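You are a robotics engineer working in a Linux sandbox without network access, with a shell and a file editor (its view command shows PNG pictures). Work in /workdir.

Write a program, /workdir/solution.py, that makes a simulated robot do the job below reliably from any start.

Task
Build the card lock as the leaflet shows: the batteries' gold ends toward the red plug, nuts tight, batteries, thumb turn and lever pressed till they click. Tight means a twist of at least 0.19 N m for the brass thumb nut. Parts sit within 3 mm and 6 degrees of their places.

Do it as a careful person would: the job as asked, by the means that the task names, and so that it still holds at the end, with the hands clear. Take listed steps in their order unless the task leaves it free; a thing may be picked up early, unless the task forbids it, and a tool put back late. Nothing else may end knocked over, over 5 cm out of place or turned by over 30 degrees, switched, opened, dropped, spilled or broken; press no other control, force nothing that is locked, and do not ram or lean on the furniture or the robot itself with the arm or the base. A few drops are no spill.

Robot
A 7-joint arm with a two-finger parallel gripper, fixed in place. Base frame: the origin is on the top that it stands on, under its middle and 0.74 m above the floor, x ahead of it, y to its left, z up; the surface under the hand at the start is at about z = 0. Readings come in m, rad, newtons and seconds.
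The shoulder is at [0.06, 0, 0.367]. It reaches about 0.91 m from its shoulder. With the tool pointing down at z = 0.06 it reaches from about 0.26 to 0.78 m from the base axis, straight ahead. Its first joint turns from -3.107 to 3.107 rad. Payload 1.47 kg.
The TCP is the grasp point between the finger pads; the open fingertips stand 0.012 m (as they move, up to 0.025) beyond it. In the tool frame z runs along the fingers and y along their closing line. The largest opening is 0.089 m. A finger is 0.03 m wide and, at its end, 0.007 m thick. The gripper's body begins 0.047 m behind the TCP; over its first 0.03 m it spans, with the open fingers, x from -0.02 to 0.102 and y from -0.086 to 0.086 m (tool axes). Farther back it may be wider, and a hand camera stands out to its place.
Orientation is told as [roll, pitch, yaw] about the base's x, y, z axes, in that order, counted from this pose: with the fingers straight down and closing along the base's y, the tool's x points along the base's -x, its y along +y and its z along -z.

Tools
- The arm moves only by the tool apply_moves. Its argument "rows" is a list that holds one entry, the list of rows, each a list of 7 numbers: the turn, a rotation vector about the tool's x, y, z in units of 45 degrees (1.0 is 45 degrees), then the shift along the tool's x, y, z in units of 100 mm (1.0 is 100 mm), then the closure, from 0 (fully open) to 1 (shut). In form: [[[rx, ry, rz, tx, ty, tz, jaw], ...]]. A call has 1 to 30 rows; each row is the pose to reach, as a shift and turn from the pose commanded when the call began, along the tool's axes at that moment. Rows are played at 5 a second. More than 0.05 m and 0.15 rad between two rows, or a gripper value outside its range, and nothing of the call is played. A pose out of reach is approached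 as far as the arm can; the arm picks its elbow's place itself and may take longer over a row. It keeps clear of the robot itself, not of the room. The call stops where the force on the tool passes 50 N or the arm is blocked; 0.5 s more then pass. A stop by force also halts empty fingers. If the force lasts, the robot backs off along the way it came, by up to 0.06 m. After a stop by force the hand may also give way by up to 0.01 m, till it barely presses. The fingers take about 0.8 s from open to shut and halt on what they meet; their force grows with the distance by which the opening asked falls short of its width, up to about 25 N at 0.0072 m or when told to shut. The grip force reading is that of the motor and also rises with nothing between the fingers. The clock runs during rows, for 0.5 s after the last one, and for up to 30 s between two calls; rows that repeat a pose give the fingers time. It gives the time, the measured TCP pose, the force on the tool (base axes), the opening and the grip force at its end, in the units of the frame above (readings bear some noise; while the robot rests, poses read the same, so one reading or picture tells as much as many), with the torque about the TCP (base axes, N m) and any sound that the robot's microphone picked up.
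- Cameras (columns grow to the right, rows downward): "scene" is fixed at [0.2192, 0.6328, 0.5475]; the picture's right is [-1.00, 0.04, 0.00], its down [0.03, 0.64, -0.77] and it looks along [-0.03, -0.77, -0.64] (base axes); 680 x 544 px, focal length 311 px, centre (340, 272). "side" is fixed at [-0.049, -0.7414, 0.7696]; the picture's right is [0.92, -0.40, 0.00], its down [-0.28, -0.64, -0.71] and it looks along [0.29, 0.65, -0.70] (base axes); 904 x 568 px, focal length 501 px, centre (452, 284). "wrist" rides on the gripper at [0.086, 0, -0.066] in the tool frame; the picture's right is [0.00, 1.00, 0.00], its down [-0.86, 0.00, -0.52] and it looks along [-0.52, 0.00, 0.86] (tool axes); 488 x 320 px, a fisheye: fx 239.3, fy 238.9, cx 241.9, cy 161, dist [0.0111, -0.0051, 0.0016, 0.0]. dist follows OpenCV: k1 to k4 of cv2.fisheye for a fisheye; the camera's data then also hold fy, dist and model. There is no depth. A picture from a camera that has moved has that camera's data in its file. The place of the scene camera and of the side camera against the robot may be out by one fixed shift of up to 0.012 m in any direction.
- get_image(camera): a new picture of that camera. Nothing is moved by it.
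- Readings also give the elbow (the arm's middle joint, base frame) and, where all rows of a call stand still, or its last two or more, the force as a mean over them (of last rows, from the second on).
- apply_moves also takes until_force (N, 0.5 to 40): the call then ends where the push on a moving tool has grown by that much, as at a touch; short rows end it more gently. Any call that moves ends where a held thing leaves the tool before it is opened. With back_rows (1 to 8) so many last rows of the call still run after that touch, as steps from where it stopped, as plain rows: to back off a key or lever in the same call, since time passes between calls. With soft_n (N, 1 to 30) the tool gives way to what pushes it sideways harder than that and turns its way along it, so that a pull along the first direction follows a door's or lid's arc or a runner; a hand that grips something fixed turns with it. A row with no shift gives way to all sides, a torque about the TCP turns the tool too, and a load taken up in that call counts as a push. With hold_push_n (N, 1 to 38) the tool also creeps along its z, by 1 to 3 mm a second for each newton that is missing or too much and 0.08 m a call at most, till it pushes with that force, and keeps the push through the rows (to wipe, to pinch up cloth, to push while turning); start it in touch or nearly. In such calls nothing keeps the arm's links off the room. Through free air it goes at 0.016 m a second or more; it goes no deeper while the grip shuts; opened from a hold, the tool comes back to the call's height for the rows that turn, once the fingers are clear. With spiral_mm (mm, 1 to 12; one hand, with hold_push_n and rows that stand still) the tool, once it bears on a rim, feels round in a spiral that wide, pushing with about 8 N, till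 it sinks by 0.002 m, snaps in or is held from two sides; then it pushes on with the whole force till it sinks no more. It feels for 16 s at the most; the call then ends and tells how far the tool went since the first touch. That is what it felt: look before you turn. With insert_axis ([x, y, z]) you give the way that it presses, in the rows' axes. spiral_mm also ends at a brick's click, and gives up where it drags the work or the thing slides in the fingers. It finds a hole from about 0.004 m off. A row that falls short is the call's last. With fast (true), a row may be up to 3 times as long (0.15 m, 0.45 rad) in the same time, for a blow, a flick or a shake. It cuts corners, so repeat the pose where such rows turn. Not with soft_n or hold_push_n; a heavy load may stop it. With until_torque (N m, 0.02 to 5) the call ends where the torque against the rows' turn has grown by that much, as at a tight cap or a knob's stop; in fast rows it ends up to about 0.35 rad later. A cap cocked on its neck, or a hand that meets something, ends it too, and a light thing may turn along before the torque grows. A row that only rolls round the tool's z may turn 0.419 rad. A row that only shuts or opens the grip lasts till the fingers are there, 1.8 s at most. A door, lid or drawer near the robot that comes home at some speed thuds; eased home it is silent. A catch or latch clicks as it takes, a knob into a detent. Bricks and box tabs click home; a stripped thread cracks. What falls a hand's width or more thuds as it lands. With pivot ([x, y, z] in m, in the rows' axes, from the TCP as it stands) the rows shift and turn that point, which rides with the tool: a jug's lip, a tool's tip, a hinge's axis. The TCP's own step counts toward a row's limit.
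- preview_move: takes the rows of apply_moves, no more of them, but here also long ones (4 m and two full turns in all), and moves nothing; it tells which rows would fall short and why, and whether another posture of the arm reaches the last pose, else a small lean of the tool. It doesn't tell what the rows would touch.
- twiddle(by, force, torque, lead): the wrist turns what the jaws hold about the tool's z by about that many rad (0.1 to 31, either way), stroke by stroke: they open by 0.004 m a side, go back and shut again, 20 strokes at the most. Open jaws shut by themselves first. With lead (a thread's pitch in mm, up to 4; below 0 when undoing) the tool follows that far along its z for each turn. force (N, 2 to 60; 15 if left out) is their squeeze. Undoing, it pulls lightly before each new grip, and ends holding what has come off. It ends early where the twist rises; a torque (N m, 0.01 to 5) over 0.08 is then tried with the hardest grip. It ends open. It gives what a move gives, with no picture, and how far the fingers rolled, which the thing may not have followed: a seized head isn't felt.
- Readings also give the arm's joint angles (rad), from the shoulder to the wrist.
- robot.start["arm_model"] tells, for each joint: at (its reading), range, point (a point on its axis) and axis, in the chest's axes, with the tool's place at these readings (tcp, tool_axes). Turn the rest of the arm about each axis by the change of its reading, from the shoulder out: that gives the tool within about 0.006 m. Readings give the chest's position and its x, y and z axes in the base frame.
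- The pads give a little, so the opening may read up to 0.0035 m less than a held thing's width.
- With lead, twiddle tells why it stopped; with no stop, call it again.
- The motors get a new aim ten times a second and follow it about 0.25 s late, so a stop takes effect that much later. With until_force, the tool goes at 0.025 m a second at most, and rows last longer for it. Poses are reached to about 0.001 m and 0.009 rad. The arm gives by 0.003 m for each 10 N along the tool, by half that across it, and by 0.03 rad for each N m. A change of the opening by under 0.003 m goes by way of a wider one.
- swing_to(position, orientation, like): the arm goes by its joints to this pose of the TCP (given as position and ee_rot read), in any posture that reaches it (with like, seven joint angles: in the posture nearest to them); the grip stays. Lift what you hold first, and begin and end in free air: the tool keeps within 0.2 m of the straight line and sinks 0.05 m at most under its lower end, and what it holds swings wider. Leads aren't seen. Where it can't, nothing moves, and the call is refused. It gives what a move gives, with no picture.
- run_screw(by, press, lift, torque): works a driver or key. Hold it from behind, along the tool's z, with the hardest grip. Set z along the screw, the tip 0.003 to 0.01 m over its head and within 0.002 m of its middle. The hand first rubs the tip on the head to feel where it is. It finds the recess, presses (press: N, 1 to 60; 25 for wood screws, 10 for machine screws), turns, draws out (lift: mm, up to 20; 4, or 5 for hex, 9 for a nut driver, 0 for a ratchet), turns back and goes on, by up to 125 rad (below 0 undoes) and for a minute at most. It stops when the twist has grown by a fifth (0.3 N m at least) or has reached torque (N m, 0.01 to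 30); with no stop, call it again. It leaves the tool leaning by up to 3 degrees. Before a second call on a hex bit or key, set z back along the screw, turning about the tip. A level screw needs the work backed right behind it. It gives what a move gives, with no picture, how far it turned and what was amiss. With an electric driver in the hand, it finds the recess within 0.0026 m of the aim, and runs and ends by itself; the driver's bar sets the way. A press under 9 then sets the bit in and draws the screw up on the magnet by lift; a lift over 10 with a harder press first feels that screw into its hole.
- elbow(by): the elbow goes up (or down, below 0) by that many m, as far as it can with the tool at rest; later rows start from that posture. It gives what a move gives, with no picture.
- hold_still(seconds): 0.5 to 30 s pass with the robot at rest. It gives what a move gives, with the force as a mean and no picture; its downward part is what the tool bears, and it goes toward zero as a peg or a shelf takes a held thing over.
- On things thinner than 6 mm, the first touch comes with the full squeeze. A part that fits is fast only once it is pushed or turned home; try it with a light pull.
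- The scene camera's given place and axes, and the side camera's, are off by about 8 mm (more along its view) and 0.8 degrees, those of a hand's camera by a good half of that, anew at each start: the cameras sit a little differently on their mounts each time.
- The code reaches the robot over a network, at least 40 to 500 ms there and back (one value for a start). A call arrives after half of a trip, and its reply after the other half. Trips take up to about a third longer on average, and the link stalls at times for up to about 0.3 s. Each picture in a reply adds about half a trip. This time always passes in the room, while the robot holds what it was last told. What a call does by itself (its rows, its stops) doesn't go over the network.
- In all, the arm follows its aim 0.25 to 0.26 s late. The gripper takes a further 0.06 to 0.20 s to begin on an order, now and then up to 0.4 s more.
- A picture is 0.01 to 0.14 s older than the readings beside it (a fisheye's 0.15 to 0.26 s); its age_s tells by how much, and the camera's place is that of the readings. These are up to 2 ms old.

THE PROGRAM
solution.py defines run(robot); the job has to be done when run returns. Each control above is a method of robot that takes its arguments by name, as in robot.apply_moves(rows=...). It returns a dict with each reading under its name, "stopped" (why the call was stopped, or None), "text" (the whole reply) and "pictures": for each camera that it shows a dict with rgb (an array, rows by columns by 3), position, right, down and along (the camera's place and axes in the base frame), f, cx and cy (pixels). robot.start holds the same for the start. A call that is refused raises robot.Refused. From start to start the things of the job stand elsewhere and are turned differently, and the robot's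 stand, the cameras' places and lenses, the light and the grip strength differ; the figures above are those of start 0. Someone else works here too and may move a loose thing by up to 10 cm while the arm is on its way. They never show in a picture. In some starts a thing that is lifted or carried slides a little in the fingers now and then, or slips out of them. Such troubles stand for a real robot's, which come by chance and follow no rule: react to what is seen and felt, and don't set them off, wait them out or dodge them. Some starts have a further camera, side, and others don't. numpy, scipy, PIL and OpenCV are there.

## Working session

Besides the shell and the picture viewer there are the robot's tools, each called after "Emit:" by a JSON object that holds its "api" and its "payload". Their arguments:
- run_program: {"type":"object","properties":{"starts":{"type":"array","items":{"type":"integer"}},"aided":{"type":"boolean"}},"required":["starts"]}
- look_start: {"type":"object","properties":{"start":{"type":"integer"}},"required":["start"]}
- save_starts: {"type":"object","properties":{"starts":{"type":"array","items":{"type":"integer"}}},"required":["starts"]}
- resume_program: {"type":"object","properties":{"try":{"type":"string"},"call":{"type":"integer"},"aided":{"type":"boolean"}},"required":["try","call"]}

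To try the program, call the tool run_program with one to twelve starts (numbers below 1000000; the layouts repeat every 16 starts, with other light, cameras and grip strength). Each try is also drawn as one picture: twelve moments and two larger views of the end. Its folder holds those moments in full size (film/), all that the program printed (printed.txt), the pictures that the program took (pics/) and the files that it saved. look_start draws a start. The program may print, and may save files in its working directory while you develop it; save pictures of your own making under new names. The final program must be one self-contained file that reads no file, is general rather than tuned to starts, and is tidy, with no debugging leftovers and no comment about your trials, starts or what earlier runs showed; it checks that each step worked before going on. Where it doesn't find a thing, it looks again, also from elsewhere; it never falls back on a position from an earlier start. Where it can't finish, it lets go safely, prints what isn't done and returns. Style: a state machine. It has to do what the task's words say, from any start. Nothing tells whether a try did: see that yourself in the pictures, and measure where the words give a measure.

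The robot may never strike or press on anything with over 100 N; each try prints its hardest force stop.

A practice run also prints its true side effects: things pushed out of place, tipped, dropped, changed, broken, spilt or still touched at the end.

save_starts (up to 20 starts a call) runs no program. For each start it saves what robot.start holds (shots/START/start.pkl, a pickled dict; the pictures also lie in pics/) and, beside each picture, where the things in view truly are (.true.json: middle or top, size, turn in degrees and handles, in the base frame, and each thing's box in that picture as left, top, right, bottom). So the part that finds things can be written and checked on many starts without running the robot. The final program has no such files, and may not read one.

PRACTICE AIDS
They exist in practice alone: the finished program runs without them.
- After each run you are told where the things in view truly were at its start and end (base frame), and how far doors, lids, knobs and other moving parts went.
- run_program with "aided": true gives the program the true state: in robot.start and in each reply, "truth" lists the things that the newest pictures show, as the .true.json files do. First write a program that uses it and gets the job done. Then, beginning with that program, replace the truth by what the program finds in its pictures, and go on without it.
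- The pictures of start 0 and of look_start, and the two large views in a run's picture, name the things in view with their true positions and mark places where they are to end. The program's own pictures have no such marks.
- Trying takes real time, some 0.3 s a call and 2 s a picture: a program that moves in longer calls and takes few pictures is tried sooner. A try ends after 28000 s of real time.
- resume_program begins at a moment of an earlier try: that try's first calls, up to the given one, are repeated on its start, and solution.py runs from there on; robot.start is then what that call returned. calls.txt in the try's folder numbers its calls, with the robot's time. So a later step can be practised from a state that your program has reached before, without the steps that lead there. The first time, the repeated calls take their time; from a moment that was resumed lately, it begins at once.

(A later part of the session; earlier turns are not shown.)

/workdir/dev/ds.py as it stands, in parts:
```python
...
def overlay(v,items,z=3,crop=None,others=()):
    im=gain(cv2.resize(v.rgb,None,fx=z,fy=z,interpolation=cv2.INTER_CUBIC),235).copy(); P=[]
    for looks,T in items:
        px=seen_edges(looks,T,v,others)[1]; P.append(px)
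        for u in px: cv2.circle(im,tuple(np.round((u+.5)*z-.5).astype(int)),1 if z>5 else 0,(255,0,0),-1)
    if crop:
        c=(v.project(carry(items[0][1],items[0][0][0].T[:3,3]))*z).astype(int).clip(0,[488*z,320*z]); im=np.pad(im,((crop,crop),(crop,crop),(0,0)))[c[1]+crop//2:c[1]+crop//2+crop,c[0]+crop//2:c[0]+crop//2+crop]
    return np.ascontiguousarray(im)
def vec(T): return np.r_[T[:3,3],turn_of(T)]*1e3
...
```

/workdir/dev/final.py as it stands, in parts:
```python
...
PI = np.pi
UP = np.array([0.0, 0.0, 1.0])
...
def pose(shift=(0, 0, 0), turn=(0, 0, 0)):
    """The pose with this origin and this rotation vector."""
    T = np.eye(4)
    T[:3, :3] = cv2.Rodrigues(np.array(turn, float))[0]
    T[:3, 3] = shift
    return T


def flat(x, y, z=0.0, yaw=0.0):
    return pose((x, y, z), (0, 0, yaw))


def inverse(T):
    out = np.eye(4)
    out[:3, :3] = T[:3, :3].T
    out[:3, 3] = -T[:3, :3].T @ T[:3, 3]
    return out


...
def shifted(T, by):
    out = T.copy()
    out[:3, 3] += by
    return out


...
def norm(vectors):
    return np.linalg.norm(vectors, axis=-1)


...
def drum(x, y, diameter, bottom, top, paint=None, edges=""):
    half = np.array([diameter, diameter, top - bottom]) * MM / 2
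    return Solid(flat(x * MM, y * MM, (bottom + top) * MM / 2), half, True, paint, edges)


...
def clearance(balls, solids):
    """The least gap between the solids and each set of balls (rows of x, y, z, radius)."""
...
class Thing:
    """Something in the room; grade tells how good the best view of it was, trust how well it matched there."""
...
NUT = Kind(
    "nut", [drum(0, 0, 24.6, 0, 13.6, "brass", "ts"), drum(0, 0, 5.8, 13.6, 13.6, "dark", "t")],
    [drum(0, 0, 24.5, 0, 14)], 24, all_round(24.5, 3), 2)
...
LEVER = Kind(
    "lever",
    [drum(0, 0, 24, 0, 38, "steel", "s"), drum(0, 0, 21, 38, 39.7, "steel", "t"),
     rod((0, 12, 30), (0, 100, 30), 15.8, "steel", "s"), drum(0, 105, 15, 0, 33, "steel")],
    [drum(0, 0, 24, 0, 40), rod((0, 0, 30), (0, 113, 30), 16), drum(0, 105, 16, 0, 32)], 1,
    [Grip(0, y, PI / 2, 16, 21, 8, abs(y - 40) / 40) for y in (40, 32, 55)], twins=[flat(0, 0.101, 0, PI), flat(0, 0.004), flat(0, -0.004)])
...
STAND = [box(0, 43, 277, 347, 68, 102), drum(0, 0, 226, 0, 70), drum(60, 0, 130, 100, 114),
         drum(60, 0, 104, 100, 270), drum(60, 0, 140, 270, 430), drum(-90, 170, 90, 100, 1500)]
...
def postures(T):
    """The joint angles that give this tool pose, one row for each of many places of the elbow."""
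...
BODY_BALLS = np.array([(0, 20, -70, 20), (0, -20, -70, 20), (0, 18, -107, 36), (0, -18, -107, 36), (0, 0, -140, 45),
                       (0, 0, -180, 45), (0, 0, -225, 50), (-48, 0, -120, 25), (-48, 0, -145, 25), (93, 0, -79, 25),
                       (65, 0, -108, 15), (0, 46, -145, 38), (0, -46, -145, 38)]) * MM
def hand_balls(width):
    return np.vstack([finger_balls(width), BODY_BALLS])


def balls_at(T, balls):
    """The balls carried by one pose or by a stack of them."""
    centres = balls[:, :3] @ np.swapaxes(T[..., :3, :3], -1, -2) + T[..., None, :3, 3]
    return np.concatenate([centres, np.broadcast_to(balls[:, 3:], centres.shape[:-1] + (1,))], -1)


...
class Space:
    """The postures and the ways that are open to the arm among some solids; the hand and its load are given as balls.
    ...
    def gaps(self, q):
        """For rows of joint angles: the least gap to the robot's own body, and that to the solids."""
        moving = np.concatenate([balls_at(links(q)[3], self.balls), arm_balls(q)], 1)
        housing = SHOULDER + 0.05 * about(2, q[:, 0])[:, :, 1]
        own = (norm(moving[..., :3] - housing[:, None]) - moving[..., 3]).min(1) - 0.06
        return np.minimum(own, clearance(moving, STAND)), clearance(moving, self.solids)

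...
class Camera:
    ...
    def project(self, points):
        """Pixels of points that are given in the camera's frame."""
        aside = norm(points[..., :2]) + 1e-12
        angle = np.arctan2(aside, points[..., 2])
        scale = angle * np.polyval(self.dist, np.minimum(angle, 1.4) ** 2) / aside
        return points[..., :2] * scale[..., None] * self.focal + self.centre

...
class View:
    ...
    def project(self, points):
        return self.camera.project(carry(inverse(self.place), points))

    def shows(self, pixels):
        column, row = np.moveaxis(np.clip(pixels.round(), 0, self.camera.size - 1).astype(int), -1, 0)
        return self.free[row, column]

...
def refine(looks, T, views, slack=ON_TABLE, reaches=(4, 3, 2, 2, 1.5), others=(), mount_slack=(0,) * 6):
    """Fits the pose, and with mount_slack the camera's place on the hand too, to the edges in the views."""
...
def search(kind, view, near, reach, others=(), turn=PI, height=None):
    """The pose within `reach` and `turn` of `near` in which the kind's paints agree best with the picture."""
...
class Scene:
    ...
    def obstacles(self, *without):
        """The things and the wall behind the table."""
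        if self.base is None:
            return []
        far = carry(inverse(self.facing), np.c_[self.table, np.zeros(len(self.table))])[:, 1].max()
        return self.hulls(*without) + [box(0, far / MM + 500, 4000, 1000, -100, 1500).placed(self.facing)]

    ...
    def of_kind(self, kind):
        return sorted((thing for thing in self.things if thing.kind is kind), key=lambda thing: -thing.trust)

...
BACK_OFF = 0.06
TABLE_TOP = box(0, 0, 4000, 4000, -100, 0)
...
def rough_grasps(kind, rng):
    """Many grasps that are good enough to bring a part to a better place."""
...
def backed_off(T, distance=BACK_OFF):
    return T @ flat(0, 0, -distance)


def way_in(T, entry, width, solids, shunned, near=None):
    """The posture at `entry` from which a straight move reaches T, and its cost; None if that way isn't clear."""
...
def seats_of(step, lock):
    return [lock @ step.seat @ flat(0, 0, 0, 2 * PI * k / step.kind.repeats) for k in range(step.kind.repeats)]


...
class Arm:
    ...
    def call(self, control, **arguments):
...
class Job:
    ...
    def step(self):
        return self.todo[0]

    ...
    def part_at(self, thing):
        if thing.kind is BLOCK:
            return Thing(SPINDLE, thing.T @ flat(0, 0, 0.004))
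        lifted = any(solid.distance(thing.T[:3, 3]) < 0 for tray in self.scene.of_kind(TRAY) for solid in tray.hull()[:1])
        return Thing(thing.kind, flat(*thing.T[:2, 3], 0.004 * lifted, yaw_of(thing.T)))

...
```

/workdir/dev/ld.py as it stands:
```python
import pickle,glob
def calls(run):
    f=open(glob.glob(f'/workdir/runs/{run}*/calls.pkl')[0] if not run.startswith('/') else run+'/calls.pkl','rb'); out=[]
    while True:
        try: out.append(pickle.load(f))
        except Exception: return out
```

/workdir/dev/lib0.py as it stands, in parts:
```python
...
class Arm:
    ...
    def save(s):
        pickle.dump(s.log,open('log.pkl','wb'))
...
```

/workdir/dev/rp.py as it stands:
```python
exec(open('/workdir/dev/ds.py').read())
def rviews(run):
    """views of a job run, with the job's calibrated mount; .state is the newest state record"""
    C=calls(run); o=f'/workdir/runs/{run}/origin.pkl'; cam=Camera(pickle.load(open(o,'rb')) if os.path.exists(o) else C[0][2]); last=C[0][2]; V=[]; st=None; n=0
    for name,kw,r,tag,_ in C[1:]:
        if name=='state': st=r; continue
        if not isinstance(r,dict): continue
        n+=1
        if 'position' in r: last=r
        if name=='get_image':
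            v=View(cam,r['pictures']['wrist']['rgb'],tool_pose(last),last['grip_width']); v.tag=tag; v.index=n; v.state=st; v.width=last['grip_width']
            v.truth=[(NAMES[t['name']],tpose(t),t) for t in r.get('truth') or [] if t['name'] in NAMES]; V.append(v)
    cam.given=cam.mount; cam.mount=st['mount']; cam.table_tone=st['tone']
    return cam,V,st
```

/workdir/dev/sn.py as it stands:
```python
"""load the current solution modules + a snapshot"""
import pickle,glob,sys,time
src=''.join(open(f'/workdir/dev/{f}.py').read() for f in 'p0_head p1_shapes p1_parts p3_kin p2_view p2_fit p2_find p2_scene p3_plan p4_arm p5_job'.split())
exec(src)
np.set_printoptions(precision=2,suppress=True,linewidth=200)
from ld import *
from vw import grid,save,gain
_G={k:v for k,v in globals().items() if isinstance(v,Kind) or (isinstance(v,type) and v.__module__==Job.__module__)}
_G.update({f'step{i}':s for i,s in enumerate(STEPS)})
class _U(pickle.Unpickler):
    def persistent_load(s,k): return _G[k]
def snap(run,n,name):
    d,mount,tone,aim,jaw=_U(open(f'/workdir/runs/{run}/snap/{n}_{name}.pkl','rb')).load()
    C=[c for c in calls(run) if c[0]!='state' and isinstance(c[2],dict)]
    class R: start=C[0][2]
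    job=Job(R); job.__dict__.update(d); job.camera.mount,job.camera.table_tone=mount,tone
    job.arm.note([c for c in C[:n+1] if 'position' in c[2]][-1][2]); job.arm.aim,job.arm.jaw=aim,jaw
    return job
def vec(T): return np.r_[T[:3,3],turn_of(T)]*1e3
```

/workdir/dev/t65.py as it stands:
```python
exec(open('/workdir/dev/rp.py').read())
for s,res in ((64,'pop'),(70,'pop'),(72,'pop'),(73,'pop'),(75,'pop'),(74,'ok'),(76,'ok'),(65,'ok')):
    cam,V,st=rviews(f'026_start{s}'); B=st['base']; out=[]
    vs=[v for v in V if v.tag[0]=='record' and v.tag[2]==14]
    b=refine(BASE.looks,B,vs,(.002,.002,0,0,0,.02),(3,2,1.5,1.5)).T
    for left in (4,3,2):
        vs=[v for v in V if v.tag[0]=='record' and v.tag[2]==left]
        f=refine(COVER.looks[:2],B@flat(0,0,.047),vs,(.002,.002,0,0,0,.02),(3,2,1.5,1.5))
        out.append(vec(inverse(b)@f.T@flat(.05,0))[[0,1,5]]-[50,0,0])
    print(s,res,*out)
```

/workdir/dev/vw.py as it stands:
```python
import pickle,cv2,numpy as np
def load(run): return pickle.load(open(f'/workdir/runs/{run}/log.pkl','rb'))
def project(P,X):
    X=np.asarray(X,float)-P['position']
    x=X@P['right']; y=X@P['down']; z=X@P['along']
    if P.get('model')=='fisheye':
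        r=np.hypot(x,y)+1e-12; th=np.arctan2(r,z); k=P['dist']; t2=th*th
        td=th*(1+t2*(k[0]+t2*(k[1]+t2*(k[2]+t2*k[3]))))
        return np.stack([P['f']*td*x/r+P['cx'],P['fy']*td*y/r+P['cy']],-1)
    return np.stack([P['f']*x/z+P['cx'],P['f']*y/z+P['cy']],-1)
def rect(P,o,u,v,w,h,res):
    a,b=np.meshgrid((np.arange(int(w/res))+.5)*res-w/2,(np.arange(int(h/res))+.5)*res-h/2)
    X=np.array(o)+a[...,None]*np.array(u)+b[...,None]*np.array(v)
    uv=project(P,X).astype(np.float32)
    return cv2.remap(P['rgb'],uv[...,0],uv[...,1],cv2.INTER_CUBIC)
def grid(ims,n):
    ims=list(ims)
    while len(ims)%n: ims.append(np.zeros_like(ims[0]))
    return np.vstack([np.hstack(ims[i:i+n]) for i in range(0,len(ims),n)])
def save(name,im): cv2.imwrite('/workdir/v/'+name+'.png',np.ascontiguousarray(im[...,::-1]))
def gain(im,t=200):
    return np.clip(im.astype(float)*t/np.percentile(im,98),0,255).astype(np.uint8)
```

```bash
cd /workdir/runs
for s in 64 75 74 67; do echo == $s; sed -n '/ insert nut/,/ verify nut/p' 026_start$s/log.txt | cut -c1-125 | sed 's/^ *#[0-9]* t\([0-9]*\) /\1 /;s/\. /,/g; s/  */ /g; s/r\[.*\]//' | head -$([ $s = 67 ] && echo 40 || echo 12) | awk '{printf "%s | ", $0} END{print ""}'; done | cut -c1-2200
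```

```text
== 64
#511 insert nut t848 r757 | 850 z122.5 F[ 0,-1, 0.] w24.8 d[ 1, 0.1 21.6]   | 851 z118.2 F[ 0, 0,-0.] w24.8 d[-0.6 -0, 17.3]   | 854 z106.7 F[ 1,-0, 0.] w24.8 d[-0.1 0.3 5.8]  TOUCH  | #514 tighten nut t854 r761 | 914 z103.2 F[ 0,-1, 1.] w37.5 d[-0.3 -0, 2.3]  {'fingers rolled': 16.755, 'strokes': 6} | 973 z99.9 F[ 0,-1, 0.] w37.5 d[-0.1 -0.3 -1,]  {'fingers rolled': 15.359, 'strokes': 6} | 1008 z99.2 F[-0,-0,-0.] w37.2 d[-0, -0.4 -1.7]  the twist at the wrist rose to the torque asked | #517 release nut t1008 r859 | 1009 z109.9 F[-0,-0, 1.] w37.2  | 1011 z149.6 F[ 0, 0,-1.] w37.2  | #519 verify nut t1011 r861 | 
== 75
#575 insert nut t925 r798 | 927 z123.3 F[-1,-1, 1.] w24.9 d[ 0, -0, 21.8]   | 928 z118.4 F[-0, 0,-1.] w24.9 d[ 0, -0.2 16.9]   | 931 z107.5 F[ 0,-0,-0.] w24.9 d[-0, 0, 6.]  TOUCH  | #578 tighten nut t931 r802 | 994 z103.2 F[ 0, 1,-0.] w37.5 d[0.2 0.4 1.7]  {'fingers rolled': 21.118, 'strokes': 7} | 1054 z99.8 F[-1,-0,-0.] w37.0 d[ 1, 0, -1.7]  {'fingers rolled': 15.359, 'strokes': 6} | 1076 z99.2 F[-0, 0, 1.] w35.3 d[-0.2 0.1 -2.3]  the twist at the wrist rose to the torque as | #581 release nut t1076 r903 | 1077 z109.1 F[0,1,1.] w35.3  | 1079 z149.5 F[0,0,1.] w35.3  | #583 verify nut t1079 r905 | 
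== 74
#542 insert nut t864 r801 | 866 z122.3 F[-0, 0, 0.] w24.1 d[ 0.4 -0.2 21.7]   | 868 z118.1 F[-0, 0,-2.] w24.1 d[ 0.5 0.7 17.5]   | 870 z107.8 F[ 0,-0,-2.] w23.2 d[ 0, -0.5 7.2]  TOUCH  | #545 tighten nut t870 r805 | 932 z104.7 F[-0,-0,-0.] w35.2 d[ 0.7 -0.3 4.1]  {'fingers rolled': 20.42, 'strokes': 7} | 1009 z101.3 F[-0, 0, 0.] w35.2 d[-0.1 0.7 0.7]  the twist at the wrist rose to the torqu | #547 release nut t1009 r900 | 1010 z110.5 F[-0,-0, 0.] w35.2  | 1011 z150.5 F[-0, 0,-1.] w35.2  | #549 verify nut t1011 r903 | #579 insert nut t1053 r935 | 
== 67
#862 insert nut t1423 r1238 | 1425 z124.7 F[-1,-0,-1.] w23.2 d[-0.1 -0.4 21.9]   | 1426 z120.8 F[-0,-0,-0.] w23.2 d[-0.8 0.1 18,]   | 1429 z108.5 F[-0, 0, 3.] w23.2 d[-0.4 -0.3 5.7]  TOUCH  | #865 tighten nut t1429 r1244 | 1491 z106.1 F[ 0, 0,-0.] w35.4 d[-0, -0.2 3.3]  {'fingers rolled': 21.118, 'strokes': 7} | 1567 z103.5 F[-1, 0, 0.] w35.4 d[-0.4 -0.2 0.7]  the twist at the wrist rose to the torqu | #867 release nut t1567 r1364 | 1568 z113.2 F[-0, 0,-1.] w35.4  | 1569 z152.7 F[-1, 1,-0.] w35.4  | #869 verify nut t1569 r1366 | #950 insert nut t1691 r1473 | 1694 z123.3 F[-0,-0, 0.] w22.9 d[-1, -1, 21.8]   | 1695 z119.3 F[ 0,-1, 0.] w22.9 d[-0, 0.5 17.8]   | 1696 z117.0 F[0,1,0.] w22.9 d[ 0.1 0.2 15.5]  TOUCH  | 1703 z100.9 F[-1, 0, 1.] w22.9 d[-4, -0.9 -0.6]  stopped in row 6: it sank and bears again, or  | #954 tighten nut t1703 r1486 | 1772 z103.2 F[ 0,-0, 1.] w35.7 d[0.4 0.6 1.7]  {'fingers rolled': 19.897, 'strokes': 7} | 1841 z104.4 F[ 0,-0,-0.] w35.2 d[-0.9 0.9 2.9]  {'fingers rolled': 18.85, 'strokes': 7} | 1910 z105.1 F[ 1,-0, 0.] w35.7 d[ 0.4 -0.7 3.6]  {'fingers rolled': 18.85, 'strokes': 7} | 1979 z107.5 F[ 1,-0, 0.] w35.7 d[-0.6 0.7 6,]  {'fingers rolled': 18.85, 'strokes': 7} | 2048 z110.0 F[0,1,0.] w21.3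 d[-0.5 0.1 8.5]  {'fingers rolled': 18.85, 'strokes': 7} | 2116 z109.6 F[ 1,-1,-1.] w20.7 d[-0.1 1.2 8.1]  {'fingers rolled': 12.043, 'strokes': 7 |  SETBACK the nut doesn't get tight | 
```

```bash
cd /workdir/dev; python3 - <<'E'
from ld import *
for s in (64,67):
    print(s)
    for c in calls(f'026_start{s}'):
        if c[0]=='twiddle': print(c[3][2],{k:v for k,v in c[2].items() if k in('stopped','wrist_torque','grip_width') or 'roll' in k or 'turn' in k and 'allow' not in k})
E
```

```text
64
4 {'stopped': None, 'wrist_torque': [0.03, 0.0, 0.0], 'grip_width': 0.0375, 'fingers rolled': 16.755}
4 {'stopped': None, 'wrist_torque': [0.01, -0.03, 0.0], 'grip_width': 0.0375, 'fingers rolled': 15.359}
4 {'stopped': 'the twist at the wrist rose to the torque asked for', 'wrist_torque': [0.01, -0.04, 0.01], 'grip_width': 0.0372, 'fingers rolled': 5.585}
3 {'stopped': None, 'wrist_torque': [-0.02, -0.01, 0.0], 'grip_width': 0.0353, 'fingers rolled': 19.373}
3 {'stopped': 'the twist at the wrist rose to the torque asked for', 'wrist_torque': [-0.01, -0.03, 0.03], 'grip_width': 0.0353, 'fingers rolled': 18.448}
67
4 {'stopped': None, 'wrist_torque': [0.01, 0.02, 0.02], 'grip_width': 0.0354, 'fingers rolled': 21.118}
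4 {'stopped': 'the twist at the wrist rose to the torque asked for', 'wrist_torque': [-0.03, -0.04, -0.02], 'grip_width': 0.0354, 'fingers rolled': 17.069}
3 {'stopped': None, 'wrist_torque': [-0.01, -0.01, -0.01], 'grip_width': 0.0357, 'fingers rolled': 19.897}
3 {'stopped': None, 'wrist_torque': [-0.01, 0.0, 0.0], 'grip_width': 0.0352, 'fingers rolled': 18.85}
3 {'stopped': None, 'wrist_torque': [0.0, 0.01, 0.03], 'grip_width': 0.0357, 'fingers rolled': 18.85}
3 {'stopped': None, 'wrist_torque': [-0.03, 0.0, 0.03], 'grip_width': 0.0357, 'fingers rolled': 18.85}
3 {'stopped': None, 'wrist_torque': [0.01, 0.0, -0.05], 'grip_width': 0.0213, 'fingers rolled': 18.85}
3 {'stopped': None, 'wrist_torque': [-0.01, -0.02, -0.01], 'grip_width': 0.0207, 'fingers rolled': 12.043}
```

```bash
cd /workdir/runs
f(){ sed -n "/$2/,/$3/p" 026_start$1/log.txt | cut -c1-140 | sed 's/^ *#[0-9]* t\([0-9]*\) //;s/\. /,/g; s/  */ /g' | tail -$4 | awk '{printf "%s | ", $0} END{print ""}'; }; f 66 ' align motor' ' verify motor' 12; f 67 ' align motor' ' verify motor' 12; f 65 ' align lever' ' verify lever' 22; f 67 '#94[0-9] .* nut' '#954' 14 | cut -c1-500; grep -h -B1 "limit at 50" 026*/log.txt | cut -c1-200
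```

```text
#100 align motor unit t192 r265 |  inhand [0.7 0.3 2.2] tilt 0 | #102 insert motor unit t193 r268 | z124.4 F[ 0, 0,-0.] w42.1 d[ 0.1 0.7 45.1] r[ 0, 2,-6.]  | z120.3 F[-0, 0,-1.] w42.1 d[ 0.1 -0.5 41,] r[-0, 2, 4.]  | z84.2 F[-1, 0,-0.] w42.1 d[0.6 0.2 4.9] r[-0, 2, 2.] TOUCH  | z79.4 F[-1, 0, 2.] w42.1 d[-0.1 2.4 0.1] r[-9,23, 8.] stopped in row 6: it sank and bears again, or is held from two sid | #106 release motor unit t213 r289 | z79.4 F[-0,-0, 1.] w49.4 d[-0, 2.4 0.1] r[-9,23, 8.]  | z89.1 F[-0, 0,-0.] w49.4  | z129.4 F[-1, 0, 0.] w49.4  | #109 verify motor unit t217 r292 | 
#325 align motor unit t568 r594 |  inhand [ 0.6 0.1 -0,] tilt 0 | #327 insert motor unit t569 r596 | z121.8 F[-0,-0,-0.] w42.5 d[-0.5 -0, 46.1] r[-2, 2,-5.]  | z115.8 F[-0, 0,-0.] w42.5 d[ 0.1 -0.6 40.1] r[ 2,-2, 2.]  | z80.8 F[-1, 0, 2.] w42.5 d[0.6 0.3 5.1] r[ 4,-4, 0.] TOUCH  | z75.9 F[-0, 1, 2.] w42.0 d[-0.3 -2.4 0.2] r[-3,16,35.] stopped in row 6: it sank and bears again, or is held from two sid | #331 release motor unit t587 r613 | z75.9 F[ 0,-0, 1.] w49.5 d[-0.3 -2.4 0.2] r[-3,16,35.]  | z85.6 F[ 1,-1,-0.] w49.5  | z125.8 F[-0,-0,-1.] w49.5  | #334 verify motor unit t591 r616 | 
#812 align lever t1629 r1327 |  inhand [ 1.3 -0, -0.1] tilt 0 | #814 insert lever t1630 r1329 | z144.6 F[ 0,-0,-1.] w15.4 d[-0.1 0, 24.8] r[-2, 0,-5.]  | z141.6 F[ 0,-0,-2.] w15.4 d[ 0.5 0.5 21.6] r[ 3,-2, 2.]  | z138.7 F[ 0,-0, 0.] w15.4 d[ 0.5 -0.2 18.7] r[ 1,-2, 2.] TOUCH  | z123.3 F[ 4,-0, 5.] w15.4 d[ 2.5 -1.2 3.9] r[-14, -5, 19.] {'the tool went since the first touch': [-0.0005, -0.0008, - | #818 release lever t1652 r1351 | z112.1 F[ 5,-1, 5.] w15.4 d[ 3.5 -0.5 -7.3] r[-14, -7, 19.]  | z112.0 F[-0, 0, 0.] w23.5 d[ 3.6 -0.7 -7.3] r[-16, -7, 19.]  | z117.1 F[ 1, 0,-0.] w23.5  | z157.8 F[ 0, 0,-1.]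 w23.5  | #822 press lever t1660 r1359 | z157.7 F[-0,-1, 0.] w0.1  | z159.9 F[ 0,-0, 0.] w0.1  | z142.7 F[-0, 0,-1.] w0.1 TOUCH  | z142.5 F[-1, 1, 3.] w0.1 TOUCH  | z181.1 F[ 0,-0,-0.] w0.1  | z180.8 F[0,1,0.] w49.6  | #828 verify lever t1673 r1367 | 
#943 take nut t1682 r1463 | #946 bring nut t1686 r1467 | #948 align nut t1690 r1471 |  inhand [-3.3 0.4 -0.3] tilt 180 | #950 insert nut t1691 r1473 | z123.3 F[-0,-0, 0.] w22.9 d[-1, -1, 21.8] r[-1, 2,-3.]  | z119.3 F[ 0,-1, 0.] w22.9 d[-0, 0.5 17.8] r[-1, 2,-3.]  | z117.0 F[0,1,0.] w22.9 d[ 0.1 0.2 15.5] r[-1, 2,-3.] TOUCH  | z100.9 F[-1, 0, 1.] w22.9 d[-4, -0.9 -0.6] r[ 2,-16, -1.] stopped in row 6: it sank and bears again, or is held from tw | 
    #273 t464 z70.7 F[ 0. -1.  1.] w52.0 d[-0.6 -0.6  2.6] r[-2. -3. -1.] TOUCH 
    #274 t473 z70.0 F[ 0.  0. -0.] w52.0 d[-1.  -0.5  1.9] r[ 5.  2. -9.] stopped in row 6: the force on the tool passed its limit at 50 N (the readings are from after the stop); the commanded pose is
--
#196 set_down battery holder t353 r409
    #200 t362 z25.0 F[ 0. -0. -1.] w50.9 d[-457.1  -15.5  -51.3] r[  0.  -0. 311.] stopped in row 10: the force on the tool passed its limit at 50 N (the readings are from after the stop); the command
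--
    #258 t410 z70.9 F[-2.  2.  7.] w51.9 d[-0.4  0.6  2.1] r[-2. -2. -2.] TOUCH 
    #259 t416 z69.8 F[-4. -5. 40.] w51.9 d[-0.7 -0.4  1. ] r[  2.  -0. -15.] stopped in row 6: the force on the tool passed its limit at 50 N (the readings are from after the stop); the commanded pose
```

```bash
cd /workdir/dev
grep -h inhand ../runs/026*/log.txt -B1 | grep -v '^--' | paste - - | python3 -c "
import sys,re,collections,numpy as np
np.set_printoptions(precision=1,suppress=True)
d=collections.defaultdict(list)
for l in sys.stdin:
    m=re.search(r'align (.*?) t\d.*inhand \[(.*)\]',l)
    if m: d[m[1]].append([float(x) for x in m[2].split()])
for k,v in d.items(): v=np.array(v); print(k,len(v),'mean',v.mean(0),'sd',v.std(0),'min',v.min(0),'max',v.max(0))
"
for k in motor spindle cam reader "battery holder" "battery t" cover nut thumb lever; do echo -n "$k: "; for f in ../runs/026*/log.txt; do sed -n "/ insert $k/,/^#[0-9]* [rct]/p" $f; done | grep -B1 -E "sank|went since|gave up|limit at" | grep TOUCH | sed 's/.*d\[\([^]]*\)\].*/\1/' | awk '{printf "%s ", $3} END{print ""}'; done
python3 - <<'E'
import cv2,numpy as np,glob
from vw import *
ims=[cv2.imread(sorted(glob.glob(f'/workdir/runs/026_start{s}/film/*'))[-1])[...,::-1] for s in (66,68)]
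print(sorted(glob.glob('/workdir/runs/026_start66/film/*')),ims[0].shape)
E
```

```text
motor unit 12 mean [0.3 0.2 0.4] sd [0.3 0.3 1. ] min [-0.3 -0.7 -0.5] max [0.7 0.4 3. ]
spindle 12 mean [0.1 0.1 0.1] sd [0.5 0.2 0.3] min [-0.9 -0.5 -0.5] max [1.2 0.4 0.4]
cam 12 mean [ 0.2 -0.   0.2] sd [0.3 0.3 0.4] min [-0.1 -0.4 -0.2] max [0.8 0.6 0.9]
reader board 12 mean [0.1 0.2 0.3] sd [0.4 0.2 0.3] min [-0.6 -0.3 -0.1] max [0.8 0.6 1.1]
battery holder 10 mean [0.5 0.1 0.7] sd [0.4 0.3 1.3] min [-0.3 -0.3 -0.3] max [1.2 0.4 4.2]
battery 39 mean [ 0.3 -0.1  0.3] sd [0.5 0.2 0.5] min [-0.7 -0.5 -0.4] max [1.2 0.3 2. ]
cover 9 mean [0.5 0.1 0.9] sd [0.5 0.3 0.9] min [-0.6 -0.4 -0. ] max [1.1 0.6 2.9]
nut 19 mean [-0.  -0.   0.1] sd [0.9 0.4 0.4] min [-3.3 -0.7 -0.5] max [1.8 0.4 0.8]
thumb turn 8 mean [ 0.3  0.1 -0. ] sd [0.4 0.1 0.2] min [-0.2 -0.1 -0.3] max [1.  0.2 0.4]
lever 9 mean [ 0.9 -0.   0.7] sd [0.6 0.4 1.5] min [-0.2 -0.6 -0.3] max [2.  0.7 4.8]
motor: 4.9 5.1 
spindle: 
cam: 
reader: 
battery holder: 9.1 2.6 2.6 2.1 
battery t: 7.3 
cover: 9.8 17.4 
nut: 15.5 15.4 
thumb: 
lever: 18.7 20.8 17.5 
['/workdir/runs/026_start66/film/00_0s.png', '/workdir/runs/026_start66/film/01_37s.png', '/workdir/runs/026_start66/film/02_96s.png', '/workdir/runs/026_start66/film/03_123s.png', '/workdir/runs/026_start66/film/04_179s.png', '/workdir/runs/026_start66/film/05_254s.png', '/workdir/runs/026_start66/film/06_354s.png', '/workdir/runs/026_start66/film/07_487s.png', '/workdir/runs/026_start66/film/08_670s.png', '/workdir/runs/026_start66/film/09_786s.png', '/workdir/runs/026_start66/film/10_920s.png', '/workdir/runs/026_start66/film/11_1051s.png'] (400, 640, 3)
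```

```bash
cd /workdir/dev; cat > t66.py <<'E'
exec(open('/workdir/dev/rp.py').read())
cam,V,st=rviews('026_start67'); ims=[]
for v in V:
    if v.tag[1]=='nut' and v.tag[0] in('approach','align') and v.index>900:
        for k,T,t in v.truth:
            if k is NUT and norm((T-v.tool)[:2,3])<0.03:
                f=refine(k.looks,T,[v],(0.003,0.003,0,0,0,.15),(4,3,2,1.5)); print(v.index,v.tag[0],t['centre'],t['tilt'],f.match,vec(inverse(v.tool)@f.T)[:3],vec(inverse(v.tool)@T)[:3])
                ims.append(overlay(v,[(k.looks,f.T)],3,300))
print([(n,T[:2,3]*1e3) for n,T,g,t in V[-1].state['things']],[ (v.index,v.state['part'][:2,3]*1e3) for v in V[-2:]])
save('a',grid(ims,len(ims)))
E
python3 t66.py; grep -v '^    ' ../runs/026_start69/log.txt | tail -12 | cut -c1-90
```

```text
937 approach [0.432, -0.186, 0.007] 180 0.5230061599379782 [-0.71 -2.5  87.5 ] [-1.41 -2.45 87.5 ]
941 approach [0.432, -0.186, 0.007] 180 0.41603121796910475 [-0.96 -0.61 51.8 ] [-2.6   0.03 51.8 ]
950 align [0.28, -0.343, 0.111] 180 0.6110070828998994 [-4.65 -0.16 27.19] [-3.25  0.43 27.19]
[('tray', array([355.27,  91.47])), ('lever', array([ 361.32, -487.32])), ("spindle's block", array([ 235.64, -460.78])), ('thumb turn', array([ 271.87, -602.08]))] [(941, array([378.63, 273.76])), (950, array([ 428.65, -186.75]))]
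  SETBACK the battery holder can't be fitted as it is held
#457 recover battery holder t782 r681
#457 set_down battery holder t782 r681
#462 survey battery holder t791 r687
#466 survey battery holder t796 r691
#466 choose battery holder t796 r691
#468 approach battery holder t800 r692
#476 take battery holder t812 r700
#479 bring battery holder t817 r704
  SETBACK the battery holder can't be fitted as it is held
#479 finish battery holder t817 r704
#479 set_down battery holder t817 r704
```

View /workdir/v/a.png

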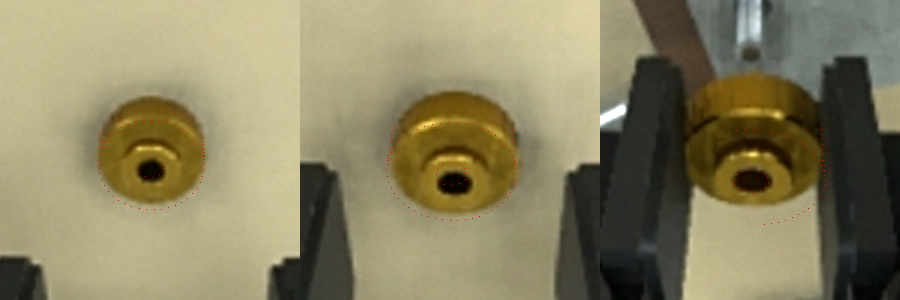

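```bash
cd /workdir/dev
cat > t67.py <<'E'
exec(open('/workdir/dev/sn.py').read())
def last(run,name): return max(int(f.split('/')[-1].split('_')[0]) for f in glob.glob(f'/workdir/runs/{run}/snap/*_{name}.pkl'))
for run in ('026_start66','026_start68'):
    job=snap(run,last(run,'choose'),'choose'); thing=job.scene.of_kind(job.step.kind)[0]
    print(run,vec(thing.T),len(job.shunned),[(t.kind.name,(t.T[:2,3]*1e3).round()) for t in job.scene.things if norm((t.T-thing.T)[:2,3])<0.15])
    solids=job.scene.obstacles(thing); rows=[]; t0=time.time()
    for g in rough_grasps(job.step.kind,job.rng):
        T=job.part_at(thing).T@g.hold; balls=hand_balls(g.opening)
        stack=np.array([backed_off(T,d*BACK_OFF) for d in (0,.15,.4,.7,1)])
        own=clearance(balls_at(stack,balls),STAND).min(); fi=clearance(balls_at(stack,balls[:-len(BODY_BALLS)]),solids).min(); bo=clearance(balls_at(stack,BODY_BALLS),solids+[TABLE_TOP]).min()
        if min(own,fi,bo)>-0.004:
            q=postures(T); gap=Space(balls,[],[]).gaps(q)[0].max() if len(q) else -1
            rows.append((min(own-.004,fi-.0005,bo-.006,gap-.004),own,fi,bo,gap,len(q)/1e3,g.cost/1e3,*T[:3,2]/1e3,*T[:2,0]/1e3,g.width))
    rows=np.array(sorted(rows)[::-1])*1e3; print(len(rows),time.time()-t0); print(rows[:5])
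job=snap('026_start69',479,'bring'); print(vec(job.held),vec(inverse(job.grasp.hold)),len(job.shunned))
for seat in seats_of(job.step,job.scene.base.T):
    for hold in (inverse(job.held),job.grasp.hold):
        T=seat@hold; b=hand_balls(job.grasp.width+.006); print(clearance(balls_at(T,b[:-13]),job.scene.obstacles()),way_in(T,shifted(T,UP*.023),.058,job.scene.obstacles(),job.shunned,job.arm.q),way_in(T,shifted(T,UP*.023),.058,job.scene.obstacles(),job.shunned,None))
E
python3 t67.py
```

```text
026_start66 [  151.8    -57.76     0.      -0.      -0.   -2208.24] 8 [('battery', array([152., -58.]))]
0 7.659990549087524
[]
026_start68 [ 190.71   61.8     0.      0.      0.   1125.12] 0 [('battery holder', array([191.,  62.])), ('lever', array([229.,  67.]))]
284 9.185542345046997
[[ -1.64  11.45  -1.14   6.05  11.45 189.     0.42  -0.02   0.01  -1.     0.9   -0.43  23.5 ]
 [ -1.67  11.87  -1.17   5.93  11.87 190.     0.38  -0.02   0.01  -1.     0.9   -0.43  23.5 ]
 [ -1.75  11.08  -1.25   7.98  11.29 177.     0.31   0.01  -0.    -1.     0.9   -0.43  23.5 ]
 [ -1.83  11.46  -1.33   7.33  11.54 181.     0.3    0.     0.    -1.     0.9   -0.43  23.5 ]
 [ -1.9    2.99  -1.4   38.28   2.99 187.     0.88  -0.2    0.1   -0.98  -0.88   0.42  23.5 ]]
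[   0.56    0.     23.5  3141.59   -0.      0.  ] [   0.      0.     23.77 3141.59   -0.      0.  ] 0
0.0028175397423463645 (None, inf) (array([ 0.4 , -0.17, -0.74,  3.1 , -0.6 ,  0.21,  1.83]), np.float64(0.9509272365373618))
0.0030726009214519586 (None, inf) (array([ 0.4 , -0.18, -0.74,  3.1 , -0.61,  0.21,  1.83]), np.float64(0.9254715170693639))
```

```bash
cd /workdir/dev
cat > t68.py <<'E'
exec(open('/workdir/dev/rp.py').read())
from scipy.optimize import minimize
cam,V,st=rviews('026_start67')
vs=[v for v in V if v.tag[1]=='nut' and v.tag[0] in('close','approach') and v.index>900]
T0=flat(0.432,-0.186,0.014)@pose(turn=(PI,0,0))
def looks(d,h,D,H): return [drum(0,0,D,h,H,'brass','tsb'),drum(0,0,d,0,h,'brass','sb'),drum(0,0,5.8,0,0,'dark','b')]
best=[]
for d in (11,12,13):
  for h in (3,4,5,6):
    for D in (23.8,24.6):
      f=refine(looks(d,h,D,14),T0,vs,(.002,.002,0,0,0,0),(3,2,1.5)); best.append((round(f.match,2),d,h,D))
print(len(vs),sorted(best)[-5:]); _,d,h,D=max(best)
f=refine(looks(d,h,D,14),T0,vs,(.002,.002,0,0,0,0),(3,2,1.5))
ims=[overlay(v,[(looks(d,h,D,14),f.T)],6,300) for v in vs[:4]]
cam,V,st=rviews('026_start68')
v=[v for v in V if v.tag[0]=='calibrate'][4]; L=[T for n,T,g,t in st['things'] if n=='lever']; print([(n,T[:2,3].round(3),g,t) for n,T,g,t in st['things'] if n=='lever'])
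L=min(L,key=lambda T:norm(T[:2,3]-(.229,.067)))
ims+=[overlay(v,[(LEVER.looks,L)],1,300) for v in V if v.tag[0] in('calibrate','survey','find_lock') and v.shows(v.project(L[:3,3]))][:4]
save('a',grid(ims,4))
E
python3 t68.py
```

```text
5 [(0.7, 11, 5, 24.6), (0.71, 11, 4, 24.6), (0.71, 13, 3, 23.8), (0.71, 13, 4, 24.6), (0.72, 11, 3, 23.8)]
[('lever', array([0.23, 0.07]), np.float64(1.6349635361165695), np.float64(0.9892147963456899)), ('lever', array([ 0.44, -0.56]), np.float64(3.1913507102814407), np.float64(1.6553416316813583))]
```

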